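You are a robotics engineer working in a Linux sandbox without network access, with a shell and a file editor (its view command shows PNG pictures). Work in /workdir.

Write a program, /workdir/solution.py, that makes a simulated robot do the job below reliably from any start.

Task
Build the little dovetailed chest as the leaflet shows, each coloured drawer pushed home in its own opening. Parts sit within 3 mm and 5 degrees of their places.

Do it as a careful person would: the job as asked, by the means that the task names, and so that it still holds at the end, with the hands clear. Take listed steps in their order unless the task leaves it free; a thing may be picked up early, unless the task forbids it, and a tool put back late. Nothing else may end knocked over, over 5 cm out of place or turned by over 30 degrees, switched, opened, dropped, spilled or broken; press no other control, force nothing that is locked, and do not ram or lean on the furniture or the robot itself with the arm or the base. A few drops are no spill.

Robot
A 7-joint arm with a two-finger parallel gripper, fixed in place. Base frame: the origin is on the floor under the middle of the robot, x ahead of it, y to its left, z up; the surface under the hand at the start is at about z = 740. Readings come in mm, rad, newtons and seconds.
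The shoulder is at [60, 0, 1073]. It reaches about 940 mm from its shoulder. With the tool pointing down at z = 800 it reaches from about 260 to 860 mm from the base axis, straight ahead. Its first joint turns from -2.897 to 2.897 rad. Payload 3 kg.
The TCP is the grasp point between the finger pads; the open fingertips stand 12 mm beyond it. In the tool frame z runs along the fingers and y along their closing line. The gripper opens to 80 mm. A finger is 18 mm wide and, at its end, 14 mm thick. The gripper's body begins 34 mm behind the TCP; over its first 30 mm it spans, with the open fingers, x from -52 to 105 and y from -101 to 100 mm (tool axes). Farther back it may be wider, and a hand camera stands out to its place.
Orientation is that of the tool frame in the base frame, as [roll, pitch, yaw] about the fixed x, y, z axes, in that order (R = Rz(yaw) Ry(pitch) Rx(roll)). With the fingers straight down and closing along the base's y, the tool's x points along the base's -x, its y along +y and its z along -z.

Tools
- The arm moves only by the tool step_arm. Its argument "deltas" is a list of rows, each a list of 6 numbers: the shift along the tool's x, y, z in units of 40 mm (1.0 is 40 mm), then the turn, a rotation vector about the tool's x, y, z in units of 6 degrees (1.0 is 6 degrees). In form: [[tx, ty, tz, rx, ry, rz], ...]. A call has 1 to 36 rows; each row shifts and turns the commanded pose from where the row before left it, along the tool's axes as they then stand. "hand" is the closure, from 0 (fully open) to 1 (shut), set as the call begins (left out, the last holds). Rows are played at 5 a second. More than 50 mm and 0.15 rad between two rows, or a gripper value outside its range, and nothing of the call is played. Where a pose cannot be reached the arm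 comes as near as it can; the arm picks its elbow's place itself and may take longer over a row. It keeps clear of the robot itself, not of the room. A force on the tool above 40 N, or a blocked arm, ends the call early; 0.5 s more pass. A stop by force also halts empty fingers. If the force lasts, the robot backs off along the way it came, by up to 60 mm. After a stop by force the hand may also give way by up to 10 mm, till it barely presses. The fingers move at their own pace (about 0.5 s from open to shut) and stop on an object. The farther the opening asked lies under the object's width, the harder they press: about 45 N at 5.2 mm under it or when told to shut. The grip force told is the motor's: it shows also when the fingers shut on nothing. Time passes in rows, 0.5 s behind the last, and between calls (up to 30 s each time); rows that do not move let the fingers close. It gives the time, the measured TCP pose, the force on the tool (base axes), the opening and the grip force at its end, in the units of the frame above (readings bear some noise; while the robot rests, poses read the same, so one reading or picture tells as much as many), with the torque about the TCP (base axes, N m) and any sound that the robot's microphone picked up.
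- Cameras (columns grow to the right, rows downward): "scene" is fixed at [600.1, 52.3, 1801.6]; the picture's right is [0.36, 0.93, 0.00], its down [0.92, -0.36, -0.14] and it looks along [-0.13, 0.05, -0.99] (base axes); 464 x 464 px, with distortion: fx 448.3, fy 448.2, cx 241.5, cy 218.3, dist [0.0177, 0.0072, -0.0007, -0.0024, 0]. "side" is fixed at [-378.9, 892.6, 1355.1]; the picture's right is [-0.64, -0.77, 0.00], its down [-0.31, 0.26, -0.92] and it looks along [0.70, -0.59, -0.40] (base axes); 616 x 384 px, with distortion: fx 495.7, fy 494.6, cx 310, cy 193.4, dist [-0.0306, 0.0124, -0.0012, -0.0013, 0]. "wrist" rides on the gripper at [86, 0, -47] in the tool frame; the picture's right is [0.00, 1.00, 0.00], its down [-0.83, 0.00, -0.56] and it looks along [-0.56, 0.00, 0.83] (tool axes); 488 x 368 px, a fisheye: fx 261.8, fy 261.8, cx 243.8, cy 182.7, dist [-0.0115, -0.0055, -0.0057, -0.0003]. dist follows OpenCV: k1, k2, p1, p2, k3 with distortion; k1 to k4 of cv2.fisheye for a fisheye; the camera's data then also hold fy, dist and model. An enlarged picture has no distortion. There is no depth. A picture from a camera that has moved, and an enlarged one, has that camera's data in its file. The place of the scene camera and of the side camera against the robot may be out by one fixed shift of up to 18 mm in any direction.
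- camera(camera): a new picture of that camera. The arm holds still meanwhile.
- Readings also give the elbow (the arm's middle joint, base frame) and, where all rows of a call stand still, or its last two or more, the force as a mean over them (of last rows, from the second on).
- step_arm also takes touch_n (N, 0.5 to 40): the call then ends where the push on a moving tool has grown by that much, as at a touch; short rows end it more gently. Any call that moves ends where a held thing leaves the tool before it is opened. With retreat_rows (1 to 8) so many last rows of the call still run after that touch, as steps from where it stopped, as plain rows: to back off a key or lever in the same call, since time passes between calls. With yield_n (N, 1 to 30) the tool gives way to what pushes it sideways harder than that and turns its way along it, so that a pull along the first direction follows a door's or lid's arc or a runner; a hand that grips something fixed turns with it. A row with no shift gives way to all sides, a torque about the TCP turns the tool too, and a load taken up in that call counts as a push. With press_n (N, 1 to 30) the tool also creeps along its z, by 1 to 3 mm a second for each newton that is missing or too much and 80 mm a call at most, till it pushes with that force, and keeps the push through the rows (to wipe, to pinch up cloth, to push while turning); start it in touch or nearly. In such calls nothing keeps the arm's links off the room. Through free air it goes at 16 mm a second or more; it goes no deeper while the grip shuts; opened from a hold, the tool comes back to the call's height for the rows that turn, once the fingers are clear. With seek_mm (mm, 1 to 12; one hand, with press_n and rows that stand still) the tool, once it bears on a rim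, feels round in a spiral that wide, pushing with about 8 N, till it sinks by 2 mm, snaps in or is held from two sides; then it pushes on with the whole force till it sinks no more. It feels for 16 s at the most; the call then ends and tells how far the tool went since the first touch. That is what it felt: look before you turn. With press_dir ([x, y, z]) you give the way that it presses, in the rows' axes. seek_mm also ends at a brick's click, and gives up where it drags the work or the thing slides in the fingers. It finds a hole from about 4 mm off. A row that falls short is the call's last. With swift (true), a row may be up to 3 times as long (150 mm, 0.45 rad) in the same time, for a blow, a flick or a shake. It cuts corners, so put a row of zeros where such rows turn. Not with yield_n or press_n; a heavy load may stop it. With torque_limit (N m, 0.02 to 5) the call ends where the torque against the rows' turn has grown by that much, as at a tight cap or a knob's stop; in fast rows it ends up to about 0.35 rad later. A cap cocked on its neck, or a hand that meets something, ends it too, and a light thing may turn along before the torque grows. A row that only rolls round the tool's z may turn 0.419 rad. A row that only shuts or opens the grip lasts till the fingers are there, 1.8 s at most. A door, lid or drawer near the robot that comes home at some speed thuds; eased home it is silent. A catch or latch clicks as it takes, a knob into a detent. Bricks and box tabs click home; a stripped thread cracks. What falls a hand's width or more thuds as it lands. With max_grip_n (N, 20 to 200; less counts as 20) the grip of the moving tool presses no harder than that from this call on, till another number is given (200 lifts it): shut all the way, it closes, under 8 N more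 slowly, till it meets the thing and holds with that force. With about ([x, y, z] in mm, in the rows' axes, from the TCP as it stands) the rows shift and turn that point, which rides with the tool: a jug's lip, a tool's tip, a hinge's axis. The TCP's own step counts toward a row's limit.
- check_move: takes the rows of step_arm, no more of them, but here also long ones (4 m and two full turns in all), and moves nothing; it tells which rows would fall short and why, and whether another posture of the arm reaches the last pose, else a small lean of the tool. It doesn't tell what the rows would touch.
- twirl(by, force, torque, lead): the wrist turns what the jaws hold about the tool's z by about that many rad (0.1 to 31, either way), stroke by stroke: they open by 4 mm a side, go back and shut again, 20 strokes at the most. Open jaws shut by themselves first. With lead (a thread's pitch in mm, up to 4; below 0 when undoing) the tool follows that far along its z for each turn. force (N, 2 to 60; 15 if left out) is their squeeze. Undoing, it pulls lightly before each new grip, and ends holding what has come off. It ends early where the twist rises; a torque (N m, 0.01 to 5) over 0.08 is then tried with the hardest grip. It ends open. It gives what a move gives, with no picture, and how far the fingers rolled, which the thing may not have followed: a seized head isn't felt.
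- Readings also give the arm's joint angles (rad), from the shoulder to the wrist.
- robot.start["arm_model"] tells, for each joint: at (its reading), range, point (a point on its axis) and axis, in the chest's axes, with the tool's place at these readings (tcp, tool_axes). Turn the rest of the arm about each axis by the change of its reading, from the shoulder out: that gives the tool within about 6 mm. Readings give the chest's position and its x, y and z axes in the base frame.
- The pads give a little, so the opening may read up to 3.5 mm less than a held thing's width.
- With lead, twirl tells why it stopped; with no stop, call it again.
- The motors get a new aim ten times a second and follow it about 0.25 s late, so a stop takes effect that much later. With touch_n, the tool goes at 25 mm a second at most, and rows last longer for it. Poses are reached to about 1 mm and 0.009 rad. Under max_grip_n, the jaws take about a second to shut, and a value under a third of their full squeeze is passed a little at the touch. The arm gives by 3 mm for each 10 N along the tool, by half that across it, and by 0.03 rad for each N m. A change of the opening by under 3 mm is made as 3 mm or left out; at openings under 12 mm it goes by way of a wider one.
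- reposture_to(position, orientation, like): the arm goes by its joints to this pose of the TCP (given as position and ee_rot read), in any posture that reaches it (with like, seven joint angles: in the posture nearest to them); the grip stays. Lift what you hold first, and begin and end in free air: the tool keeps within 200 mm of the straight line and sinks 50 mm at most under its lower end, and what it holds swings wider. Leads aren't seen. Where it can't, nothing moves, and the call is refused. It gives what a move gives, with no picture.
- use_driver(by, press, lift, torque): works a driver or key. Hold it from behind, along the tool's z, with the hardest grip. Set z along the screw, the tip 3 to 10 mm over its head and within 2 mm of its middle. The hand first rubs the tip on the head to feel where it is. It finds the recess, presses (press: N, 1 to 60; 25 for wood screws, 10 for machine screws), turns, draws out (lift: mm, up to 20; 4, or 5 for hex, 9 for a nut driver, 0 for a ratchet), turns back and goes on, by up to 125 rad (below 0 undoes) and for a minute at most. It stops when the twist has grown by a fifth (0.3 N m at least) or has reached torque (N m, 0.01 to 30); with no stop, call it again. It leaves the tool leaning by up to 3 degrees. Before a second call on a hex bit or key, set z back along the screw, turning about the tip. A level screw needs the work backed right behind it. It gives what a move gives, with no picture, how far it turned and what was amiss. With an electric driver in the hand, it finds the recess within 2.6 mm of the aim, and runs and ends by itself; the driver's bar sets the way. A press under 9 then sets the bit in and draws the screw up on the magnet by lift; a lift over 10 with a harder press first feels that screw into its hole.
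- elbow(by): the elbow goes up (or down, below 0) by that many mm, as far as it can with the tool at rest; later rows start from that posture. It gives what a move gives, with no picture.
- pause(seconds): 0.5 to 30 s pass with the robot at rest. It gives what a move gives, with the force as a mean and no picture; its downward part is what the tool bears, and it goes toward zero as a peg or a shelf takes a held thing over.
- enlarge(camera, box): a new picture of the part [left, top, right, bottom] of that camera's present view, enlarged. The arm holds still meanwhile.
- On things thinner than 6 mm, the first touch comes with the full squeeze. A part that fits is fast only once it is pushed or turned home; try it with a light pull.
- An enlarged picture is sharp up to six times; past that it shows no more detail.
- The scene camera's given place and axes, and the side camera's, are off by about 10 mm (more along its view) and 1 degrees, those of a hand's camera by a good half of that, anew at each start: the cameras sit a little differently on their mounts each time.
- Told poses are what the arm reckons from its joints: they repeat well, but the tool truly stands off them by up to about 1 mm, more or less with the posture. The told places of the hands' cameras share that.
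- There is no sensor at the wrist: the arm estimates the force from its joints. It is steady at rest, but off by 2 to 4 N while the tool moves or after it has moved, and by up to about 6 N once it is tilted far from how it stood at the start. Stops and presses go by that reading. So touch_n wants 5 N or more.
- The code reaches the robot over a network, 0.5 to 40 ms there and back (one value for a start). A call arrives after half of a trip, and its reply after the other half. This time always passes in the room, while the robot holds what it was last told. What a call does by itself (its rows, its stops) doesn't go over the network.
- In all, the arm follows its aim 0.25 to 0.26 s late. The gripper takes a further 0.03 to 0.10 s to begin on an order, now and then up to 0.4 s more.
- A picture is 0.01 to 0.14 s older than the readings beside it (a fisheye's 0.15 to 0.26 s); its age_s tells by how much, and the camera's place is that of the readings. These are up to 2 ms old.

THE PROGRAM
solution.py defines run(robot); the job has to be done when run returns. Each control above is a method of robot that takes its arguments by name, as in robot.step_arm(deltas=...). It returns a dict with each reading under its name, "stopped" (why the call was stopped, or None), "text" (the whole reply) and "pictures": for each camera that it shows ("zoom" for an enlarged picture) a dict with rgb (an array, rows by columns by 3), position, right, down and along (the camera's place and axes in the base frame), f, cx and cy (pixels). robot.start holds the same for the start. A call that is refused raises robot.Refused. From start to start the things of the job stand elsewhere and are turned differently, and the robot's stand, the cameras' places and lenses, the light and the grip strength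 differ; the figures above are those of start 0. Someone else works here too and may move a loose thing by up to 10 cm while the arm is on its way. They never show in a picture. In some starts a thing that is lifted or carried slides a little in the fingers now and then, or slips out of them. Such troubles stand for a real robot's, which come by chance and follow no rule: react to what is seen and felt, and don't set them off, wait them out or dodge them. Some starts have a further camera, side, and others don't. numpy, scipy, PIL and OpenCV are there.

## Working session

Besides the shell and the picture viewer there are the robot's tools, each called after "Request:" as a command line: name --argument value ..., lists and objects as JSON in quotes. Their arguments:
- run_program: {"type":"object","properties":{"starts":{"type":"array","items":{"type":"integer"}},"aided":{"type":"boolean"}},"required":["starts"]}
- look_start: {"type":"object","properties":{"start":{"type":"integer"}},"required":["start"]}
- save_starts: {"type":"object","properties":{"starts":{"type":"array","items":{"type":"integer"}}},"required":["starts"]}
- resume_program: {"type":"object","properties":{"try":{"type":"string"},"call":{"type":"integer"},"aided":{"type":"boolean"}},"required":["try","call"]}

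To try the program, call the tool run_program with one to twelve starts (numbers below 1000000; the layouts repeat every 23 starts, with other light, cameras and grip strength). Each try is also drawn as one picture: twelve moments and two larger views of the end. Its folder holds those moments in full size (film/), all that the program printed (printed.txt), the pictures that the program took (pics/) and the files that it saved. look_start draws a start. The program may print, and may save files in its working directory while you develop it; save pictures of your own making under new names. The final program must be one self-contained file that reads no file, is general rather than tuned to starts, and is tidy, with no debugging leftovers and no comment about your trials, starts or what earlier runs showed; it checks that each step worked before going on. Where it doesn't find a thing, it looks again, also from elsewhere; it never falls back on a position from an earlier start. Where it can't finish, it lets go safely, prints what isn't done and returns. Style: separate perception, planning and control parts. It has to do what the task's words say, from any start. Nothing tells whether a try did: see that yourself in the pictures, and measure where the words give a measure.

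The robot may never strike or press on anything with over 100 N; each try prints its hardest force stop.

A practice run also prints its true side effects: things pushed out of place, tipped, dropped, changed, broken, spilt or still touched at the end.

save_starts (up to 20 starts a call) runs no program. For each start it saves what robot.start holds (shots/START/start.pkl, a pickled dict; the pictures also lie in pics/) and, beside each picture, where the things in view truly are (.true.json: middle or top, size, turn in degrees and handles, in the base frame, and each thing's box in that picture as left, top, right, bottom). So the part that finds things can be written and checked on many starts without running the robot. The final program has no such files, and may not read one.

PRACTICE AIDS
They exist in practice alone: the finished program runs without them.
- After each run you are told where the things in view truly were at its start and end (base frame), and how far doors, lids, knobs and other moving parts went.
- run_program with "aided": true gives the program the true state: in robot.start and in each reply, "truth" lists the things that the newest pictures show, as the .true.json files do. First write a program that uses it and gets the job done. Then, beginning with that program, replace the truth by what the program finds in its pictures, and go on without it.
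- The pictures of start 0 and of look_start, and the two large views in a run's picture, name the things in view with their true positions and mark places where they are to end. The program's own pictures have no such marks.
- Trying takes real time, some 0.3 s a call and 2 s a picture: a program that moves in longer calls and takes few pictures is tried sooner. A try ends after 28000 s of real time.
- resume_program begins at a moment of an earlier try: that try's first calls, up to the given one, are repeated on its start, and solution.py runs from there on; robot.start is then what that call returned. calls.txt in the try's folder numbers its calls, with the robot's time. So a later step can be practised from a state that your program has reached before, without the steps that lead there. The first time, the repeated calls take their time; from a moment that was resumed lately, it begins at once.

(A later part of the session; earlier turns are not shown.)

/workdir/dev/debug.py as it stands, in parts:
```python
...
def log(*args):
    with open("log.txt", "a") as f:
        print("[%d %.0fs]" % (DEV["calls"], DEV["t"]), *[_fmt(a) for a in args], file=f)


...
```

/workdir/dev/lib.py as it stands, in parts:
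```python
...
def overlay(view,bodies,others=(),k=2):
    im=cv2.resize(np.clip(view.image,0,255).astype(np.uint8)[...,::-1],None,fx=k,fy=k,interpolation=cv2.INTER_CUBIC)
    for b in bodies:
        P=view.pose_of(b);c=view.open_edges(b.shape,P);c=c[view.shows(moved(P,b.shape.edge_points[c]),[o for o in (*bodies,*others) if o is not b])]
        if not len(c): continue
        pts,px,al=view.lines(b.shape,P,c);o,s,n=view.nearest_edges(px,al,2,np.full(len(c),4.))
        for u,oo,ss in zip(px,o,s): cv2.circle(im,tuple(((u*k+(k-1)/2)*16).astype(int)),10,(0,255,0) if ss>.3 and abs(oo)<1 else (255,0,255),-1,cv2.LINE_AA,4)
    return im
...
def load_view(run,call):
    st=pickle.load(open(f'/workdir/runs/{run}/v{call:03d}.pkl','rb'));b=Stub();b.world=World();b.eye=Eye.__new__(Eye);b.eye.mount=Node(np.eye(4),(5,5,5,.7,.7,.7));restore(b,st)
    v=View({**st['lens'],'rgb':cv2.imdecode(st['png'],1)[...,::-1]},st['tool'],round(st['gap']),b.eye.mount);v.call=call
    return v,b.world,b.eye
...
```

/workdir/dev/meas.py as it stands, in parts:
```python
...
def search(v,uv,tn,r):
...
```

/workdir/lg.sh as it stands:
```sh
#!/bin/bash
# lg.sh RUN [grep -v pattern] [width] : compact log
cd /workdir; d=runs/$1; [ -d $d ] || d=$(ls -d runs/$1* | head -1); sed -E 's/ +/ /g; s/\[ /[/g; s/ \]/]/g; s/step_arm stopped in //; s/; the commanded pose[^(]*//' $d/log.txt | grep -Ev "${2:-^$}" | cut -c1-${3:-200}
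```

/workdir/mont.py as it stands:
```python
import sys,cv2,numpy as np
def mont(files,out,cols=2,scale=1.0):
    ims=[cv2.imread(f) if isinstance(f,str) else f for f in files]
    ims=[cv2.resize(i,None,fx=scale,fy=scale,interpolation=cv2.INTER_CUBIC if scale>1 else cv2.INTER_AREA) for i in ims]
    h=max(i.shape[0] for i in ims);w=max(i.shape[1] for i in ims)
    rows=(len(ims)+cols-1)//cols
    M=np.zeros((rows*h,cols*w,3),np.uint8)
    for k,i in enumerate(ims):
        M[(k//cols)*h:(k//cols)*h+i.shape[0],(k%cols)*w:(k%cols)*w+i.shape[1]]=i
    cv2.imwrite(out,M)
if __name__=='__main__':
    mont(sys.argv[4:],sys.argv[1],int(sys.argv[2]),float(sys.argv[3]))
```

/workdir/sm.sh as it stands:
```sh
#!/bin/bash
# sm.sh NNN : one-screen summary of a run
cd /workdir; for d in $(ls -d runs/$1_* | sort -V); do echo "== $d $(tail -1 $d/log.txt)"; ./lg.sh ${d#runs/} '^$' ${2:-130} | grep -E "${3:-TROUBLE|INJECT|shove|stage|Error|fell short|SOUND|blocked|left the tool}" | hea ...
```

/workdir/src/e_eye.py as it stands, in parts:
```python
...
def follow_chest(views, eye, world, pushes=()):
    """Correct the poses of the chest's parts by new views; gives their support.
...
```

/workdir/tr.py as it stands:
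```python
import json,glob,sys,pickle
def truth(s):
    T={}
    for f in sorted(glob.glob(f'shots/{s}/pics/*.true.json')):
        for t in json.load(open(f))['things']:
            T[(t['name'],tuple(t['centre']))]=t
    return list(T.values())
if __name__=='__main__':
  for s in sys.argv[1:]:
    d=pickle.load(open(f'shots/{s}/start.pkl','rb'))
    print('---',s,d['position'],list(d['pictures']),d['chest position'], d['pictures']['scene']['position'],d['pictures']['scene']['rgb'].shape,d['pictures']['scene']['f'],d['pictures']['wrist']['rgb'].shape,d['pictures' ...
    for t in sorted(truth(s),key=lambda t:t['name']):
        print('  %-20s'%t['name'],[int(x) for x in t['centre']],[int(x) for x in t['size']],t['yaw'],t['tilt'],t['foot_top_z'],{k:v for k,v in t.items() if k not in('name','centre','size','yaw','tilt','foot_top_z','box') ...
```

Request:
run_program --starts '[15077,50011,50019,50014,60001,60002,60003,60004,60005,60006]'

```text
start 15077: the program ran to its end; ended at 913 s after 523 calls; force stops 0; side effects: none; picture: runs/048_start15077/film.png
truly, at the start (base frame, mm): chest base middle [422.0, 607.0, 753.0], turned -96.0 degrees; chest side middle [171.0, 849.0, 803.0], turned 138.0 degrees; chest side middle [219.0, 806.0, 803.0], turned -42.0 degrees; chest back panel middle [147.0, 748.0, 791.0], turned -42.0 degrees; chest divider middle [178.0, 602.0, 772.0], turned -42.0 degrees; chest shelf middle [67.0, 661.0, 772.0], turned -45.0 degrees; chest top middle [272.0, 719.0, 768.0], turned 48.0 degrees; red brad drawer middle [667.0, 374.0, 769.0], turned -10.0 degrees; yellow brad drawer middle [477.0, 308.0, 769.0], turned 163.0 degrees; blue brad drawer middle [612.0, 257.0, 769.0], turned -69.0 degrees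; green brad drawer middle [569.0, 516.0, 767.0], turned 31.0 degrees; drawer board middle [546.0, 355.0, 745.0], turned -33.0 degrees
truly, at the end (base frame, mm): chest base middle [422.0, 607.0, 753.0], turned -110.0 degrees; chest side middle [445.0, 669.0, 806.0], turned 70.0 degrees; chest side middle [399.0, 544.0, 806.0], turned -110.0 degrees; chest back panel middle [459.0, 594.0, 806.0], turned 70.0 degrees; chest divider middle [417.0, 609.0, 782.0], turned 70.0 degrees; chest shelf middle [417.0, 608.0, 824.0], turned 70.0 degrees; chest top middle [422.0, 607.0, 863.0], turned -110.0 degrees; red brad drawer middle [422.0, 641.0, 784.0], turned -110.0 degrees; yellow brad drawer middle [400.0, 582.0, 784.0], turned -110.0 degrees; blue brad drawer middle [422.0, 641.0, 827.0], turned -110.0 degrees; green brad drawer middle [400.0, 581.0, 827.0], turned -110.0 degrees; carcase board middle [182.0, 719.0, 751.0], turned -42.0 degrees; chest leaflet middle [566.0, 830.0, 873.0], turned -44.0 degrees; drawer board middle [546.0, 355.0, 745.0], turned -33.0 degrees

start 50011: the program ran to its end; ended at 794 s after 465 calls; force stops 0; side effects: none; picture: runs/048_start50011/film.png
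truly, at the start (base frame, mm): chest base middle [375.0, 512.0, 753.0], turned 74.0 degrees; chest side middle [222.0, 833.0, 803.0], turned 122.0 degrees; chest side middle [256.0, 778.0, 803.0], turned -58.0 degrees; chest back panel middle [171.0, 742.0, 791.0], turned -58.0 degrees; chest divider middle [160.0, 594.0, 772.0], turned -58.0 degrees; chest shelf middle [96.0, 695.0, 772.0], turned -58.0 degrees; chest top middle [330.0, 688.0, 768.0], turned 46.0 degrees; red brad drawer middle [702.0, 351.0, 769.0], turned -80.0 degrees; yellow brad drawer middle [466.0, 297.0, 769.0], turned 174.0 degrees; blue brad drawer middle [560.0, 162.0, 769.0], turned 136.0 degrees; green brad drawer middle [618.0, 463.0, 766.0], turned 135.0 degrees
truly, at the end (base frame, mm): chest base middle [348.0, 509.0, 753.0], turned 59.0 degrees; chest side middle [314.0, 453.0, 806.0], turned -121.0 degrees; chest side middle [382.0, 566.0, 806.0], turned 59.0 degrees; chest back panel middle [314.0, 529.0, 806.0], turned -121.0 degrees; chest divider middle [352.0, 507.0, 782.0], turned -121.0 degrees; chest shelf middle [352.0, 508.0, 824.0], turned -121.0 degrees; chest top middle [348.0, 510.0, 863.0], turned 59.0 degrees; red brad drawer middle [341.0, 476.0, 784.0], turned 59.0 degrees; yellow brad drawer middle [374.0, 531.0, 784.0], turned 59.0 degrees; blue brad drawer middle [342.0, 477.0, 827.0], turned 59.0 degrees; green brad drawer middle [374.0, 531.0, 827.0], turned 59.0 degrees; chest leaflet middle [588.0, 778.0, 873.0], turned -44.0 degrees; drawer board middle [589.0, 291.0, 745.0], turned -42.0 degrees; carcase board middle [196.0, 705.0, 751.0], turned -58.0 degrees

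start 50019: the program ran to its end; ended at 927 s after 512 calls; force stops 0; side effects: none; picture: runs/048_start50019/film.png
truly, at the start (base frame, mm): chest base middle [565.0, 307.0, 753.0], turned 53.0 degrees; chest side middle [555.0, 644.0, 803.0], turned 88.0 degrees; chest side middle [553.0, 580.0, 803.0], turned -92.0 degrees; chest back panel middle [461.0, 598.0, 791.0], turned -92.0 degrees; chest divider middle [370.0, 481.0, 772.0], turned -92.0 degrees; chest shelf middle [365.0, 645.0, 772.0], turned -20.0 degrees; chest top middle [520.0, 483.0, 768.0], turned -2.0 degrees; red brad drawer middle [558.0, 9.0, 769.0], turned -159.0 degrees; yellow brad drawer middle [447.0, 38.0, 769.0], turned -161.0 degrees; blue brad drawer middle [406.0, -86.0, 769.0], turned 113.0 degrees; green brad drawer middle [576.0, 140.0, 766.0], turned -106.0 degrees; carcase board middle [462.0, 553.0, 751.0], turned -92.0 degrees
truly, at the end (base frame, mm): chest base middle [475.0, 280.0, 753.0], turned 142.0 degrees; chest side middle [527.0, 239.0, 806.0], turned -38.0 degrees; chest side middle [423.0, 321.0, 806.0], turned 142.0 degrees; chest back panel middle [450.0, 249.0, 806.0], turned -38.0 degrees; chest divider middle [478.0, 284.0, 782.0], turned -38.0 degrees; chest shelf middle [477.0, 284.0, 824.0], turned -38.0 degrees; chest top middle [475.0, 280.0, 864.0], turned 142.0 degrees; red brad drawer middle [507.0, 270.0, 784.0], turned 142.0 degrees; yellow brad drawer middle [457.0, 309.0, 784.0], turned 142.0 degrees; blue brad drawer middle [506.0, 270.0, 827.0], turned 142.0 degrees; green brad drawer middle [457.0, 309.0, 827.0], turned 142.0 degrees; carcase board middle [462.0, 553.0, 751.0], turned -92.0 degrees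; chest leaflet middle [800.0, 318.0, 873.0], turned -94.0 degrees; drawer board middle [453.0, 16.0, 745.0], turned -88.0 degrees

start 50014: the program ran to its end; ended at 539 s after 268 calls; force stops 0; side effects: chest back is still touched; picture: runs/048_start50014/film.png
truly, at the start (base frame, mm): chest base middle [422.0, 607.0, 753.0], turned -96.0 degrees; chest side middle [171.0, 849.0, 803.0], turned 138.0 degrees; chest side middle [219.0, 806.0, 803.0], turned -42.0 degrees; chest back panel middle [146.0, 748.0, 791.0], turned -42.0 degrees; chest divider middle [178.0, 602.0, 772.0], turned -42.0 degrees; chest shelf middle [67.0, 661.0, 772.0], turned -45.0 degrees; chest top middle [272.0, 719.0, 768.0], turned 48.0 degrees; red brad drawer middle [667.0, 374.0, 769.0], turned -10.0 degrees; yellow brad drawer middle [477.0, 308.0, 769.0], turned 163.0 degrees; blue brad drawer middle [612.0, 257.0, 769.0], turned -69.0 degrees; green brad drawer middle [569.0, 516.0, 767.0], turned 31.0 degrees; drawer board middle [546.0, 355.0, 745.0], turned -33.0 degrees
truly, at the end (base frame, mm): chest base middle [427.0, 611.0, 753.0], turned -92.0 degrees; chest side middle [429.0, 677.0, 806.0], turned 88.0 degrees; chest side middle [425.0, 545.0, 806.0], turned -93.0 degrees; chest back panel middle [359.0, 547.0, 827.0], turned -3.0 degrees; chest divider middle [178.0, 602.0, 772.0], turned -42.0 degrees; chest shelf middle [67.0, 661.0, 772.0], turned -45.0 degrees; chest top middle [272.0, 719.0, 768.0], turned 48.0 degrees; red brad drawer middle [667.0, 374.0, 769.0], turned -10.0 degrees; yellow brad drawer middle [477.0, 308.0, 769.0], turned 163.0 degrees; blue brad drawer middle [612.0, 257.0, 769.0], turned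 -69.0 degrees; green brad drawer middle [569.0, 516.0, 767.0], turned 31.0 degrees; carcase board middle [181.0, 719.0, 751.0], turned -42.0 degrees; drawer board middle [546.0, 355.0, 745.0], turned -33.0 degrees; chest leaflet middle [566.0, 830.0, 873.0], turned -44.0 degrees; lorry chassis middle [430.0, 539.0, 417.0], turned -45.0 degrees

start 60001: the program ran to its end; ended at 930 s after 495 calls; force stops 0; side effects: none; picture: runs/048_start60001/film.png
truly, at the start (base frame, mm): chest base middle [565.0, 307.0, 753.0], turned 53.0 degrees; chest side middle [555.0, 644.0, 803.0], turned 88.0 degrees; chest side middle [553.0, 580.0, 803.0], turned -92.0 degrees; chest back panel middle [461.0, 598.0, 791.0], turned -92.0 degrees; chest divider middle [370.0, 481.0, 772.0], turned -92.0 degrees; chest shelf middle [365.0, 645.0, 772.0], turned -20.0 degrees; chest top middle [520.0, 483.0, 768.0], turned -2.0 degrees; red brad drawer middle [558.0, 9.0, 769.0], turned -159.0 degrees; yellow brad drawer middle [447.0, 38.0, 769.0], turned -161.0 degrees; blue brad drawer middle [406.0, -86.0, 769.0], turned 113.0 degrees; green brad drawer middle [576.0, 140.0, 766.0], turned -106.0 degrees; drawer board middle [453.0, 16.0, 745.0], turned -88.0 degrees
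truly, at the end (base frame, mm): chest base middle [507.0, 279.0, 753.0], turned 141.0 degrees; chest side middle [558.0, 238.0, 806.0], turned -39.0 degrees; chest side middle [455.0, 321.0, 806.0], turned 141.0 degrees; chest back panel middle [481.0, 249.0, 806.0], turned -39.0 degrees; chest divider middle [510.0, 283.0, 782.0], turned -39.0 degrees; chest shelf middle [509.0, 283.0, 824.0], turned -39.0 degrees; chest top middle [506.0, 279.0, 864.0], turned 141.0 degrees; red brad drawer middle [538.0, 268.0, 784.0], turned 141.0 degrees; yellow brad drawer middle [489.0, 308.0, 784.0], turned 141.0 degrees; blue brad drawer middle [538.0, 269.0, 827.0], turned 141.0 degrees; green brad drawer middle [489.0, 308.0, 827.0], turned 141.0 degrees; chest leaflet middle [800.0, 318.0, 873.0], turned -94.0 degrees; carcase board middle [462.0, 553.0, 751.0], turned -92.0 degrees; drawer board middle [453.0, 16.0, 745.0], turned -88.0 degrees

start 60002: the program ran to its end; ended at 969 s after 523 calls; force stops 0; side effects: none; picture: runs/048_start60002/film.png
truly, at the start (base frame, mm): chest base middle [428.0, 504.0, 753.0], turned -9.0 degrees; chest side middle [202.0, 789.0, 803.0], turned 119.0 degrees; chest side middle [234.0, 733.0, 803.0], turned -61.0 degrees; chest back panel middle [146.0, 701.0, 791.0], turned -61.0 degrees; chest divider middle [128.0, 553.0, 772.0], turned -61.0 degrees; chest shelf middle [40.0, 699.0, 772.0], turned 84.0 degrees; chest top middle [284.0, 644.0, 768.0], turned 25.0 degrees; red brad drawer middle [616.0, 283.0, 769.0], turned -45.0 degrees; yellow brad drawer middle [398.0, 261.0, 769.0], turned -28.0 degrees; blue brad drawer middle [536.0, 108.0, 767.0], turned -146.0 degrees; green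 brad drawer middle [504.0, 314.0, 769.0], turned 69.0 degrees; drawer board middle [532.0, 274.0, 745.0], turned -45.0 degrees
truly, at the end (base frame, mm): chest base middle [430.0, 532.0, 753.0], turned 50.0 degrees; chest side middle [387.0, 482.0, 806.0], turned -130.0 degrees; chest side middle [472.0, 583.0, 806.0], turned 50.0 degrees; chest back panel middle [400.0, 558.0, 806.0], turned -130.0 degrees; chest divider middle [434.0, 529.0, 782.0], turned -130.0 degrees; chest shelf middle [433.0, 529.0, 824.0], turned 50.0 degrees; chest top middle [430.0, 533.0, 863.0], turned 50.0 degrees; red brad drawer middle [418.0, 501.0, 784.0], turned 50.0 degrees; yellow brad drawer middle [459.0, 550.0, 784.0], turned 50.0 degrees; blue brad drawer middle [418.0, 500.0, 827.0], turned 50.0 degrees; green brad drawer middle [458.0, 548.0, 827.0], turned 50.0 degrees; chest leaflet middle [588.0, 728.0, 873.0], turned -44.0 degrees; drawer board middle [532.0, 274.0, 745.0], turned -45.0 degrees; carcase board middle [170.0, 663.0, 751.0], turned -61.0 degrees

start 60003: the program ran to its end; ended at 864 s after 493 calls; force stops 0; side effects: none; picture: runs/048_start60003/film.png
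truly, at the start (base frame, mm): chest base middle [576.0, 62.0, 753.0], turned 174.0 degrees; chest side middle [544.0, 453.0, 803.0], turned 99.0 degrees; chest side middle [554.0, 390.0, 803.0], turned -81.0 degrees; chest back panel middle [461.0, 391.0, 791.0], turned -81.0 degrees; chest divider middle [392.0, 259.0, 772.0], turned -81.0 degrees; chest shelf middle [347.0, 469.0, 770.0], turned 8.0 degrees; chest top middle [589.0, 262.0, 768.0], turned -67.0 degrees; red brad drawer middle [603.0, -290.0, 769.0], turned -179.0 degrees; yellow brad drawer middle [329.0, -258.0, 768.0], turned 122.0 degrees; blue brad drawer middle [490.0, -244.0, 769.0], turned -63.0 degrees; green brad drawer middle [544.0, -145.0, 769.0], turned -93.0 degrees; drawer board middle [475.0, -193.0, 745.0], turned -93.0 degrees
truly, at the end (base frame, mm): chest base middle [541.0, 68.0, 753.0], turned 39.0 degrees; chest side middle [489.0, 26.0, 806.0], turned -141.0 degrees; chest side middle [593.0, 109.0, 806.0], turned 39.0 degrees; chest back panel middle [516.0, 98.0, 806.0], turned -141.0 degrees; chest divider middle [544.0, 63.0, 782.0], turned -141.0 degrees; chest shelf middle [544.0, 64.0, 824.0], turned 39.0 degrees; chest top middle [541.0, 68.0, 863.0], turned -141.0 degrees; red brad drawer middle [524.0, 39.0, 784.0], turned 39.0 degrees; yellow brad drawer middle [573.0, 79.0, 784.0], turned 39.0 degrees; blue brad drawer middle [523.0, 38.0, 827.0], turned 39.0 degrees; green brad drawer middle [573.0, 79.0, 827.0], turned 39.0 degrees; chest leaflet middle [832.0, 81.0, 873.0], turned -86.0 degrees; drawer board middle [475.0, -193.0, 745.0], turned -93.0 degrees; carcase board middle [469.0, 347.0, 751.0], turned -81.0 degrees

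start 60004: the program ran to its end; ended at 1007 s after 510 calls; force stops 0; side effects: none; picture: runs/048_start60004/film.png
truly, at the start (base frame, mm): chest base middle [484.0, 292.0, 753.0], turned 163.0 degrees; chest side middle [551.0, 666.0, 803.0], turned 101.0 degrees; chest side middle [563.0, 603.0, 803.0], turned -79.0 degrees; chest back panel middle [470.0, 600.0, 791.0], turned -79.0 degrees; chest divider middle [407.0, 465.0, 772.0], turned -79.0 degrees; chest shelf middle [379.0, 560.0, 772.0], turned 63.0 degrees; chest top middle [589.0, 460.0, 768.0], turned -160.0 degrees; red brad drawer middle [607.0, -55.0, 769.0], turned 60.0 degrees; yellow brad drawer middle [326.0, 135.0, 766.0], turned -121.0 degrees; blue brad drawer middle [450.0, -35.0, 769.0], turned -63.0 degrees; green brad drawer middle [581.0, 116.0, 769.0], turned -160.0 degrees; drawer board middle [477.0, 31.0, 745.0], turned -89.0 degrees
truly, at the end (base frame, mm): chest base middle [483.0, 291.0, 753.0], turned 133.0 degrees; chest side middle [527.0, 243.0, 806.0], turned -47.0 degrees; chest side middle [437.0, 340.0, 806.0], turned 133.0 degrees; chest back panel middle [453.0, 265.0, 806.0], turned -47.0 degrees; chest divider middle [486.0, 295.0, 782.0], turned -47.0 degrees; chest shelf middle [486.0, 294.0, 824.0], turned 133.0 degrees; chest top middle [482.0, 291.0, 863.0], turned -47.0 degrees; red brad drawer middle [512.0, 276.0, 784.0], turned 133.0 degrees; yellow brad drawer middle [469.0, 322.0, 784.0], turned 133.0 degrees; blue brad drawer middle [512.0, 276.0, 827.0], turned 133.0 degrees; green brad drawer middle [469.0, 322.0, 827.0], turned 133.0 degrees; carcase board middle [481.0, 556.0, 751.0], turned -79.0 degrees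; chest leaflet middle [826.0, 249.0, 873.0], turned -94.0 degrees; drawer board middle [477.0, 31.0, 745.0], turned -89.0 degrees

start 60005: the program ran to its end; ended at 878 s after 497 calls; force stops 0; side effects: none; picture: runs/048_start60005/film.png
truly, at the start (base frame, mm): chest base middle [326.0, 575.0, 753.0], turned -141.0 degrees; chest side middle [59.0, 829.0, 803.0], turned 147.0 degrees; chest side middle [113.0, 794.0, 803.0], turned -33.0 degrees; chest back panel middle [50.0, 725.0, 791.0], turned -33.0 degrees; chest divider middle [102.0, 586.0, 772.0], turned -33.0 degrees; chest shelf middle [-21.0, 659.0, 772.0], turned -174.0 degrees; chest top middle [206.0, 708.0, 768.0], turned 139.0 degrees; red brad drawer middle [568.0, 418.0, 769.0], turned 136.0 degrees; yellow brad drawer middle [296.0, 299.0, 765.0], turned 48.0 degrees; blue brad drawer middle [465.0, 324.0, 769.0], turned 148.0 degrees; green brad drawer middle [441.0, 440.0, 769.0], turned 163.0 degrees; carcase board middle [89.0, 702.0, 751.0], turned -33.0 degrees
truly, at the end (base frame, mm): chest base middle [266.0, 480.0, 753.0], turned 175.0 degrees; chest side middle [332.0, 474.0, 806.0], turned -5.0 degrees; chest side middle [200.0, 485.0, 806.0], turned 175.0 degrees; chest back panel middle [263.0, 440.0, 806.0], turned -5.0 degrees; chest divider middle [267.0, 485.0, 782.0], turned -5.0 degrees; chest shelf middle [266.0, 484.0, 824.0], turned -5.0 degrees; chest top middle [267.0, 480.0, 863.0], turned 175.0 degrees; red brad drawer middle [298.0, 489.0, 784.0], turned 175.0 degrees; yellow brad drawer middle [236.0, 494.0, 784.0], turned 175.0 degrees; blue brad drawer middle [298.0, 488.0, 827.0], turned 175.0 degrees; green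 brad drawer middle [235.0, 494.0, 827.0], turned 175.0 degrees; carcase board middle [89.0, 702.0, 751.0], turned -33.0 degrees; drawer board middle [472.0, 337.0, 745.0], turned -44.0 degrees; chest leaflet middle [497.0, 793.0, 873.0], turned -45.0 degrees

start 60006: the program ran to its end; ended at 892 s after 512 calls; force stops 0; side effects: none; picture: runs/048_start60006/film.png
truly, at the start (base frame, mm): chest base middle [302.0, 538.0, 753.0], turned 73.0 degrees; chest side middle [14.0, 822.0, 803.0], turned 143.0 degrees; chest side middle [65.0, 784.0, 803.0], turned -37.0 degrees; chest back panel middle [-3.0, 719.0, 791.0], turned -37.0 degrees; chest divider middle [39.0, 577.0, 772.0], turned -37.0 degrees; chest shelf middle [-79.0, 638.0, 772.0], turned 152.0 degrees; chest top middle [189.0, 741.0, 768.0], turned 57.0 degrees; red brad drawer middle [601.0, 309.0, 765.0], turned -45.0 degrees; yellow brad drawer middle [346.0, 319.0, 769.0], turned 43.0 degrees; blue brad drawer middle [419.0, 239.0, 769.0], turned -48.0 degrees; green brad drawer middle [454.0, 421.0, 769.0], turned 6.0 degrees; drawer board middle [433.0, 322.0, 745.0], turned -48.0 degrees
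truly, at the end (base frame, mm): chest base middle [230.0, 512.0, 753.0], turned 102.0 degrees; chest side middle [244.0, 448.0, 806.0], turned -78.0 degrees; chest side middle [216.0, 577.0, 806.0], turned 102.0 degrees; chest back panel middle [191.0, 505.0, 806.0], turned -78.0 degrees; chest divider middle [235.0, 513.0, 782.0], turned -78.0 degrees; chest shelf middle [234.0, 513.0, 824.0], turned 102.0 degrees; chest top middle [230.0, 513.0, 864.0], turned 102.0 degrees; red brad drawer middle [248.0, 484.0, 784.0], turned 102.0 degrees; yellow brad drawer middle [235.0, 546.0, 784.0], turned 102.0 degrees; blue brad drawer middle [248.0, 484.0, 827.0], turned 102.0 degrees; green brad drawer middle [235.0, 546.0, 827.0], turned 102.0 degrees; chest leaflet middle [448.0, 781.0, 873.0], turned -49.0 degrees; drawer board middle [433.0, 322.0, 745.0], turned -48.0 degrees; carcase board middle [34.0, 694.0, 751.0], turned -37.0 degrees
```

```bash
cd /workdir; cp -r src bak/src_1400; ./sm.sh 048 150; awk -F'[[ ]' '$2>=120' runs/048_start50014/log.txt | cut -c1-150 | grep -v "line up\|gone" | head -90; tail -22 runs/048_start50014/log.txt | cut -c1-150
```

```text
== runs/048_start15077 [523 913s] cpu 327.23 MB 238
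[256 441s] TROUBLE the top does not look as it did
[341 592s] stage yellow 56 [0. 0. 8.] 0.28 [231.1 694.26 769. 0. 0. -19.82]
[394 673s] TROUBLE the yellow is not in its place
== runs/048_start50011 [465 794s] cpu 315.27 MB 233
[314 528s] stage yellow 56 [0. -23. 11.] 18.07 [465.02 422.28 758. 0. 0. 59.37]
== runs/048_start50014 [268 539s] cpu 282.14 MB 241
[191 357s] TROUBLE the back does not go home
[236 419s] TROUBLE the back is not where it was
[258 499s] stage back 79.60 [-45. 13.04 -0.] 30.00 [359.42 547.19 801.94 76.45 -55.33 52.98]
== runs/048_start50019 [512 927s] cpu 349.70 MB 236
[333 603s] stage yellow 56 [0. 0. 8.] 0.27 [582.41 352.48 758. 0. 0. 141.14]
[435 790s] stage green 56 [0. 0. 8.] 18.99 [551.43 472.41 769. 0. 0. 81.33]
== runs/048_start60001 [495 930s] cpu 351.98 MB 251
[331 616s] stage yellow 56 [0. 0. 8.] 0.18 [553.06 471.4 769. 0. 0. 80.95]
[430 801s] stage green 56 [0. 0. 8.] 21.28 [553.42 470.63 769. 0. 0. 80.69]
== runs/048_start60002 [523 969s] cpu 373.18 MB 248
[266 484s] TROUBLE the red does not look as it did
[276 500s] TROUBLE the red is not where it was
[296 568s] stage red 56 [0. 0. 8.] 0.60 [619.29 302.1 769. 0. 0. 49.69]
[352 659s] stage yellow 56 [0. 0. 8.] 0.22 [619.33 302.1 769. 0. 0. 49.72]
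[376 696s] STOPPED row 3: the held thing left the tool(-0.70 0.50 1.90)
[376 696s] TROUBLE the part has slipped out of the fingers
== runs/048_start60003 [493 864s] cpu 321.02 MB 235
[339 617s] stage yellow 56 [0. -23. 11.] 7.08 [647.46 -64.93 758. 0. 0. 38.6]
== runs/048_start60004 [510 1008s] cpu 425.34 MB 247
[312 560s] stage yellow 56 [0. -23. 11.] 39.43 [606.41 377.87 758. 0. 0. 133.39]
[313 565s] fell short True (95.50 131.16) [-0.85 -0.79 1.45 2.75 0.93 1.11 -0.59]
[374 685s] TROUBLE the blue does not look as it did
[384 709s] TROUBLE the blue is not where it was
== runs/048_start60005 [497 878s] cpu 330.88 MB 240
[342 641s] stage yellow 56 [0. 0. 8.] 16.06 [284.77 651.95 758. 0. 0. 174.13]
== runs/048_start60006 [512 892s] cpu 405.12 MB 243
[226 404s] STOPPED row 3: the held thing left the tool(-0.10 -1.30 0.30)
[226 404s] TROUBLE the part has slipped out of the fingers
[123 273s] watch 0.87 0 [421.6  607.14 753.29 -96.01] 
[123 273s] inspect left side [-0.04 -0.12 -0.14  0.15  0.26  0.12]
[123 273s] checkpoint 3
[125 276s] locate back (0.83) [146.62 747.58 791.53  -0.12   0.07 138.5 ]
[125 276s] grasp back 4.00 [25. -0. 26.] 20.00
[129 291s] hover back 0.93 (0.15 0.13)
[132 294s] grip back 6.10 [ 1.9 -1.9  0.1]
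[136 301s] watch 0.87 0.93 [421.53 607.51 753.25 -96.04] [-0.23  0.08  0.53  0.05  0.26 -0.09]
[141 305s] watch 0.87 0.83 [421.44 607.38 753.16 -96.04] [-0.16  0.02  1.13  0.31  1.18 -0.02]
[150 314s] probe (0 0) 2.50 [-0.22 -0.17 -3.59 -0.23 -0.21 -2.78] [-0.18 -1.12  5.1 ]
[152 314s] watch 0.87 0.85 [421.63 607.48 753.02 -96.15] [ 0.2   0.01  0.68  0.26  1.46 -0.01]
[152 314s] entered [ 0.78 -0.68]
[156 316s] watch 0.87 0.85 [421.84 607.35 753.02 -96.04] [ 0.77 -0.04  0.47  0.39  2.15 -0.01]
[158 320s] probe (0 0) 0.90 [ 0.36  0.24 -4.84  0.35  0.39 -4.6 ] [-0.39  0.86  0.7 ]
[160 320s] watch 0.87 0.89 [421.72 607.22 753.08 -96.  ] [ 0.75 -0.05  0.46  0.34  1.96 -0.01]
[160 320s] entered [2.13 2.34]
[160 320s] slide 77.77 [0.9 0.3 0.7]
[161 323s] STOPPED step_arm stopped in row 10: the force on the tool changed by as much as was asked; the commanded pose now lies on the row's line, a
[164 324s] watch 0.75 0.87 [421.61 607.34 753.09 -96.  ] [ -0.46   0.    -0.26   0.18 -10.42   0.03]
[164 324s] slide 63.47 [ 0.  -0.2  0.6]
[167 330s] follow chest 0.27 0.62
[167 330s] watch 0.62 0.81 [425.33 609.4  753.34 -93.45] [ -0.47   0.    -0.16   0.11 -10.56   0.29]
[167 330s] slide 28.10 [-1.8 -1.9 -0.5]
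[168 334s] STOPPED step_arm stopped in row 7: the force on the tool changed by as much as was asked; the commanded pose now lies on the row's line, as
[171 334s] follow chest 0.38 0.56
[171 334s] watch 0.56 0.83 [427.14 610.83 753.27 -92.27] [ -0.65  -0.01   0.61   0.15 -10.71   0.31]
[171 334s] slide 14.33 [-0.7 -1.6 -0.6]
[172 338s] STOPPED step_arm stopped in row 4: the force on the tool changed by as much as was asked; the commanded pose now lies on the row's line, as
[175 339s] watch 0.57 0.86 [427.21 610.76 753.4  -92.2 ] [ -0.57  -0.01   0.01   0.22 -10.9    0.29]
[175 339s] slide 13.82 [ 0.4 -0.8 -0.2]
[176 342s] STOPPED step_arm stopped in row 4: the force on the tool changed by as much as was asked; the commanded pose now lies on the row's line, as
[179 343s] watch 0.58 0.88 [427.46 610.91 753.52 -92.15] [ -0.58  -0.01   0.03   0.28 -11.07   0.26]
[179 343s] slide 12.96 [ 1.1 -0.8 -1. ]
[180 347s] STOPPED step_arm stopped in row 4: the force on the tool changed by as much as was asked; the commanded pose now lies on the row's line, as
[183 348s] watch 0.57 0.88 [427.49 611.02 753.64 -92.21] [ -0.6   -0.03   0.07   0.34 -11.07   0.26]
[183 348s] slide 11.98 [ 1.7 -0.7 -1.4]
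[184 352s] STOPPED step_arm stopped in row 4: the force on the tool changed by as much as was asked; the commanded pose now lies on the row's line, as
[187 353s] watch 0.57 0.88 [427.48 610.78 753.66 -92.18] [ -0.51  -0.03  -0.55   0.34 -11.14   0.26]
[187 353s] slide 11.53 [-1.5 -0.1 -0.4]
[188 356s] STOPPED step_arm stopped in row 4: the force on the tool changed by as much as was asked; the commanded pose now lies on the row's line, as
[191 357s] watch 0.58 0.90 [427.23 610.73 753.6  -92.14] [ -0.53  -0.01  -0.53   0.37 -11.05   0.21]
[191 357s] TROUBLE the back does not go home
[191 357s] checkpoint 3
[195 366s] set down [ -0.75  -0.02  -0.66   0.37 -11.3    0.2 ]
[198 370s] landed [-1.2 -1.8  5.2] [-0.28  0.35 -1.63 -0.03 -0.78  0.05]
[205 380s] check chest 0.63 [427.14 611.21 753.29   0.02   0.01 -91.81]
[205 380s]   follow part left side 0.17 0.75 [ 12.02   0.42  -0.17   0.3  -13.84  -0.12]
[209 386s] watch 0.78 0 [427.   611.49 753.18 -91.77] 
[209 386s] inspect left side [ 12.01   0.68  -0.3    0.24 -13.8   -0.03]
[212 391s] watch 0.80 0 [426.84 610.98 753.2  -91.88] 
[215 394s] grip left side 11.60 [ 0.3 -0.3  0.5]
[218 395s] watch 0.78 0.87 [426.82 611.15 753.29 -91.97] [ 0.12  0.05 -0.96 -0.17  0.27  0.01]
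[221 399s] watch 0.79 0.91 [426.79 611.06 753.11 -91.75] [ 0.1   0.09 -0.95 -0.05  0.56 -0.08]
[221 399s] slide 2.75 [-0.8  0.4 -2.2]
[224 402s] watch 0.78 0.91 [426.77 610.84 753.22 -91.81] [ 0.14  0.1  -1.11  0.09  0.65 -0.1 ]
[224 402s] slide 0.42 [ 1.1 -0.3  2.4]
[230 407s] watch 0.81 0 [426.91 611.   753.24 -91.91] 
[230 407s] inspect left side [ 0.19  0.14 -0.14 -0.13  0.11  0.  ]
[230 407s] checkpoint 3
[232 410s] locate back (0.45) [ 273.14  521.16  775.51   -3.71    6.26 -121.96]
[234 416s] locate back (0.35 0.26) [ 266.99  526.3   781.68  -10.47    6.61 -126.67]
[236 419s] locate back (0.31 0.34 0.30) [ 265.97  528.97  784.01   -5.45    9.48 -121.7 ]
[236 419s] TROUBLE the back is not where it was
[236 419s] checkpoint 3
[244 434s] check chest 0.81 [427.06 610.99 753.1   -0.1   -0.06 -91.81]
[250 449s] candidates back ((0.71 0.69) (0.39 0.35) (0.65 0.62) (0.07 0.05))
[252 482s] locate back (0.79) [294.05 504.65 743.01  81.15  45.29  45.19]
[254 489s] locate back (0.77 0.63) [294.56 504.4  743.09  81.45  45.23  45.17]
[256 492s] locate back (0.85) [294.61 504.1  743.63  81.52  45.16  45.12]
[258 499s] locate back (0.83 0.94) [294.7  504.31 743.53  81.46  45.17  45.17]
[258 499s] stage back 79.60 [-45.    13.04  -0.  ] 30.00 [359.42 547.19 801.94  76.45 -55.33  52.98]
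[261 528s] hover back 0.88 (0.42 0.07)
[265 532s] grip back 78.60 [ 0.2 -0.8  0.1]
[268 539s] Traceback (most recent call last):
cv2.error: OpenCV(4.12.0) /io/opencv/modules/imgproc/src/imgwarp.cpp:1703: error: (-215:Assertion failed) !_map1.empty() in function 'remap'
[268 539s] cpu 282.14 MB 241
       ~~~~~~~~~~~~~~~~~~^^^^^^
  File "solution.py", line 2580, in fetch
    self.set_down(pose)
    ~~~~~~~~~~~~~^^^^^^
  File "solution.py", line 2516, in set_down
    follow_load([view], self.eye, self.world, may_slide=True)
    ~~~~~~~~~~~^^^^^^^^^^^^^^^^^^^^^^^^^^^^^^^^^^^^^^^^^^^^^^
  File "solution.py", line 1178, in follow_load
    guesses = likely_grips(load, eye.clues(views[-1:])[0]) if may_slide else []
              ~~~~~~~~~~~~^^^^^^^^^^^^^^^^^^^^^^^^^^^^^^^^
  File "solution.py", line 852, in likely_grips
    match, seen = clue.line_matches(relative, marks, shape.edge_directions[chosen], 2)
                  ~~~~~~~~~~~~~~~~~^^^^^^^^^^^^^^^^^^^^^^^^^^^^^^^^^^^^^^^^^^^^^^^^^^^
  File "solution.py", line 694, in line_matches
    found = self.sample("edges", level, u, v)
  File "solution.py", line 688, in sample
    return cv2.remap(self.level(key, level), u / 2 ** level, v / 2 ** level, cv2.INTER_LINEAR)
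           ~~~~~~~~~^^^^^^^^^^^^^^^^^^^^^^^^^^^^^^^^^^^^^^^^^^^^^^^^^^^^^^^^^^^^^^^^^^^^^^^^^^
cv2.error: OpenCV(4.12.0) /io/opencv/modules/imgproc/src/imgwarp.cpp:1703: error: (-215:Assertion failed) !_map1.empty() in function 'remap'


[268 539s] cpu 282.14 MB 241
```

```bash
cd /workdir && cat > dev/creep.py <<'EOF'
import glob,re,os,numpy as np,pickle,collections,sys
np.set_printoptions(precision=2,suppress=True,linewidth=170)
S=collections.defaultdict(list)
for d in sorted(glob.glob('runs/0[3-9]*_start*')):
    if not os.path.exists(d+'/log.txt') or int(d[5:8])<int(sys.argv[1]): continue
    L=open(d+'/log.txt').read().splitlines();gr=''
    for i,l in enumerate(L):
        if '] grasp ' in l or '] stage' in l: gr=l.split('] ',1)[1]
        m=re.match(r'\[(\d+) \d+s\] grip ([a-z ]+) ([\d.]+)',l)
        if not m: continue
        W=[];probes=[];stops=0
        for x in L[i+1:]:
            if 'checkpoint' in x or ' grip ' in x or 'inspect' in x: break
            if ' probe ' in x: probes.append(float(re.search(r'\) (-?[\d.]+)',x)[1]))
            if 'STOPPED' in x and 'force' in x: stops+=1
            if ' watch ' in x and not probes:
                g=re.findall(r'\[([^\]]*)\]',x)[-1].split()
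                if len(g)==6: W.append((int(x[1:].split()[0]),np.array(g,float)))
        if len(W)>=2 and probes:
            n=m[2].split()[-1];n='drawer' if n in('red','yellow','blue','green') else n
            S[n].append((d[5:],W[0][0],W[-1][0],W[0][1],W[-1][1],len(probes),probes[0],stops,gr))
pickle.dump(S,open('dev/creep.pkl','wb'))
for n,v in S.items():
    a=np.array([x[3] for x in v]);b=np.array([x[4] for x in v]);k=abs(b).max(1)<3
    print(n,len(v),'first',a[k].mean(0)[[0,2,4]],a[k].std(0)[[0,2,4]],'second',b[k].mean(0)[[0,2,4]],b[k].std(0)[[0,2,4]],'retries',sum(x[5]>1 for x in v),'short',sum(x[6]>1.4 for x in v))
for x in S['back']:
    if x[5]>1 or x[6]>1.4 or x[7] or abs(x[4][4])>.6 or not ' 0.00 ' in x[8]: print(x[0],x[1],x[2],x[3][[0,2,4]],x[4][[0,2,4]],x[5:8],x[8][10:])
EOF
python3 dev/creep.py 39;  python3 mont.py v/a.png 1 0.7 runs/048_start50014/o141_watch.jpg
```

```text
drawer 215 first [-0.15 -0.31  0.01] [0.31 0.29 0.43] second [-0.14 -0.33  0.02] [0.34 0.29 0.38] retries 12 short 10
divider 53 first [ 0.02 -0.04  0.11] [0.27 0.41 0.29] second [ 0.01 -0.07  0.11] [0.36 0.38 0.44] retries 0 short 11
shelf 53 first [-0.03 -0.24  0.  ] [0.24 0.16 0.09] second [-0.03 -0.25 -0.01] [0.25 0.16 0.09] retries 0 short 0
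top 53 first [ 0.04 -0.06  0.01] [0.23 0.19 0.05] second [ 0.04 -0.05  0.01] [0.23 0.19 0.06] retries 0 short 0
side 107 first [-0.05 -0.12 -0.05] [0.28 0.26 0.13] second [-0.05 -0.12 -0.04] [0.3  0.27 0.13] retries 0 short 4
back 53 first [-0.07  0.   -0.06] [0.29 0.37 0.23] second [-0.1   0.07  0.01] [0.31 0.48 0.3 ] retries 4 short 3
041_start34 134 139 [-0.4   0.51  0.65] [-0.71  0.79  0.63] (1, 0.5, 0)  0.00 [ 0.  0. 26.] 0.00
042_start105 134 139 [-0.    0.13 -0.32] [-0.24  0.13 -0.63] (1, 0.0, 0)  0.00 [ 0.  0. 26.] 0.00
045_start138456 168 173 [-0.34 -0.3   0.15] [-0.5   0.09  0.29] (1, 0.2, 1)  0.00 [ 0.  0. 26.] 0.00
046_start50014 132 137 [0.27 0.21 0.19] [0.25 0.22 0.23] (1, 0.4, 0)  4.00 [25. -0. 26.] 20.00
046_start50018 172 177 [-0.23  0.75  0.2 ] [-0.26  0.92  0.38] (2, 2.2, 0)  0.00 [ 0.  0. 26.] 0.00
046_start50019 129 134 [-0.35 -0.01 -0.22] [-0.37  0.03 -0.26] (2, -0.4, 0)  0.00 [ 0.  0. 26.] 0.00
046_start50021 138 143 [-0.29 -0.27  0.09] [-0.39 -0.33  0.15] (2, 2.1, 0)  0.00 [ 0.  0. 26.] 0.00
048_start50014 136 141 [-0.23  0.53  0.26] [-0.16  1.13  1.18] (2, 2.5, 7)  4.00 [25. -0. 26.] 20.00
048_start60004 130 135 [ 0.09 -0.8  -0.29] [ 0.58 -1.75 -0.63] (1, -0.3, 2)  0.00 [ 0.  0. 26.] 0.00
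```

View /workdir/v/a.png

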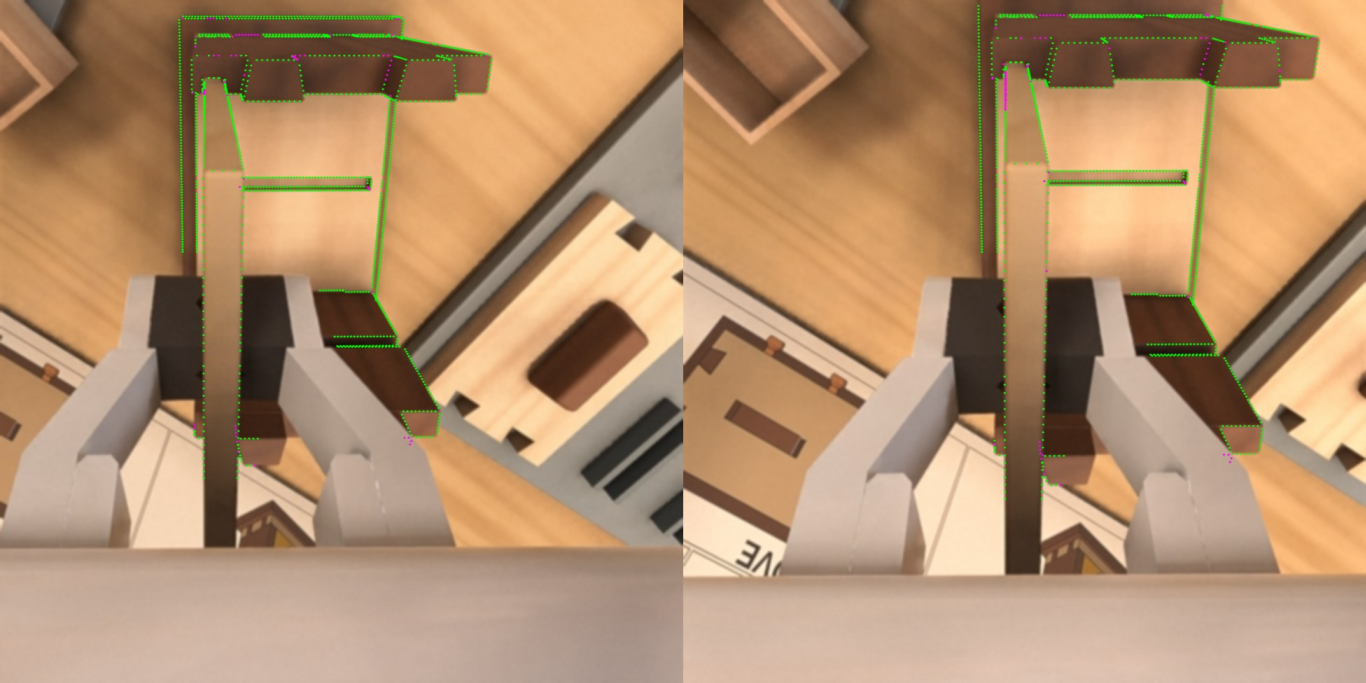

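```bash
cd /workdir && cat > /tmp/t.py <<'EOF'
exec(open('/workdir/dev/lib.py').read())
rows=[]
for run,cs in (('046_start50014',(141,144,147,150)),('048_start50014',(151,159,163,166))):
    ims=[]
    for c in cs:
        v,w,e=load_view(run,c);_,w,_=load_view(run,c+1)
        def log(*a): pass
        follow_chest([v],e,w)
        im=overlay(v,w.chest,[w.load],k=1.6);ims.append(cv2.convertScaleAbs(im[:700,100:600],alpha=1.25))
    rows.append(np.hstack(ims))
cv2.imwrite('v/a.png',np.vstack(rows))
EOF
python3 /tmp/t.py
```

```text
(no output)
```

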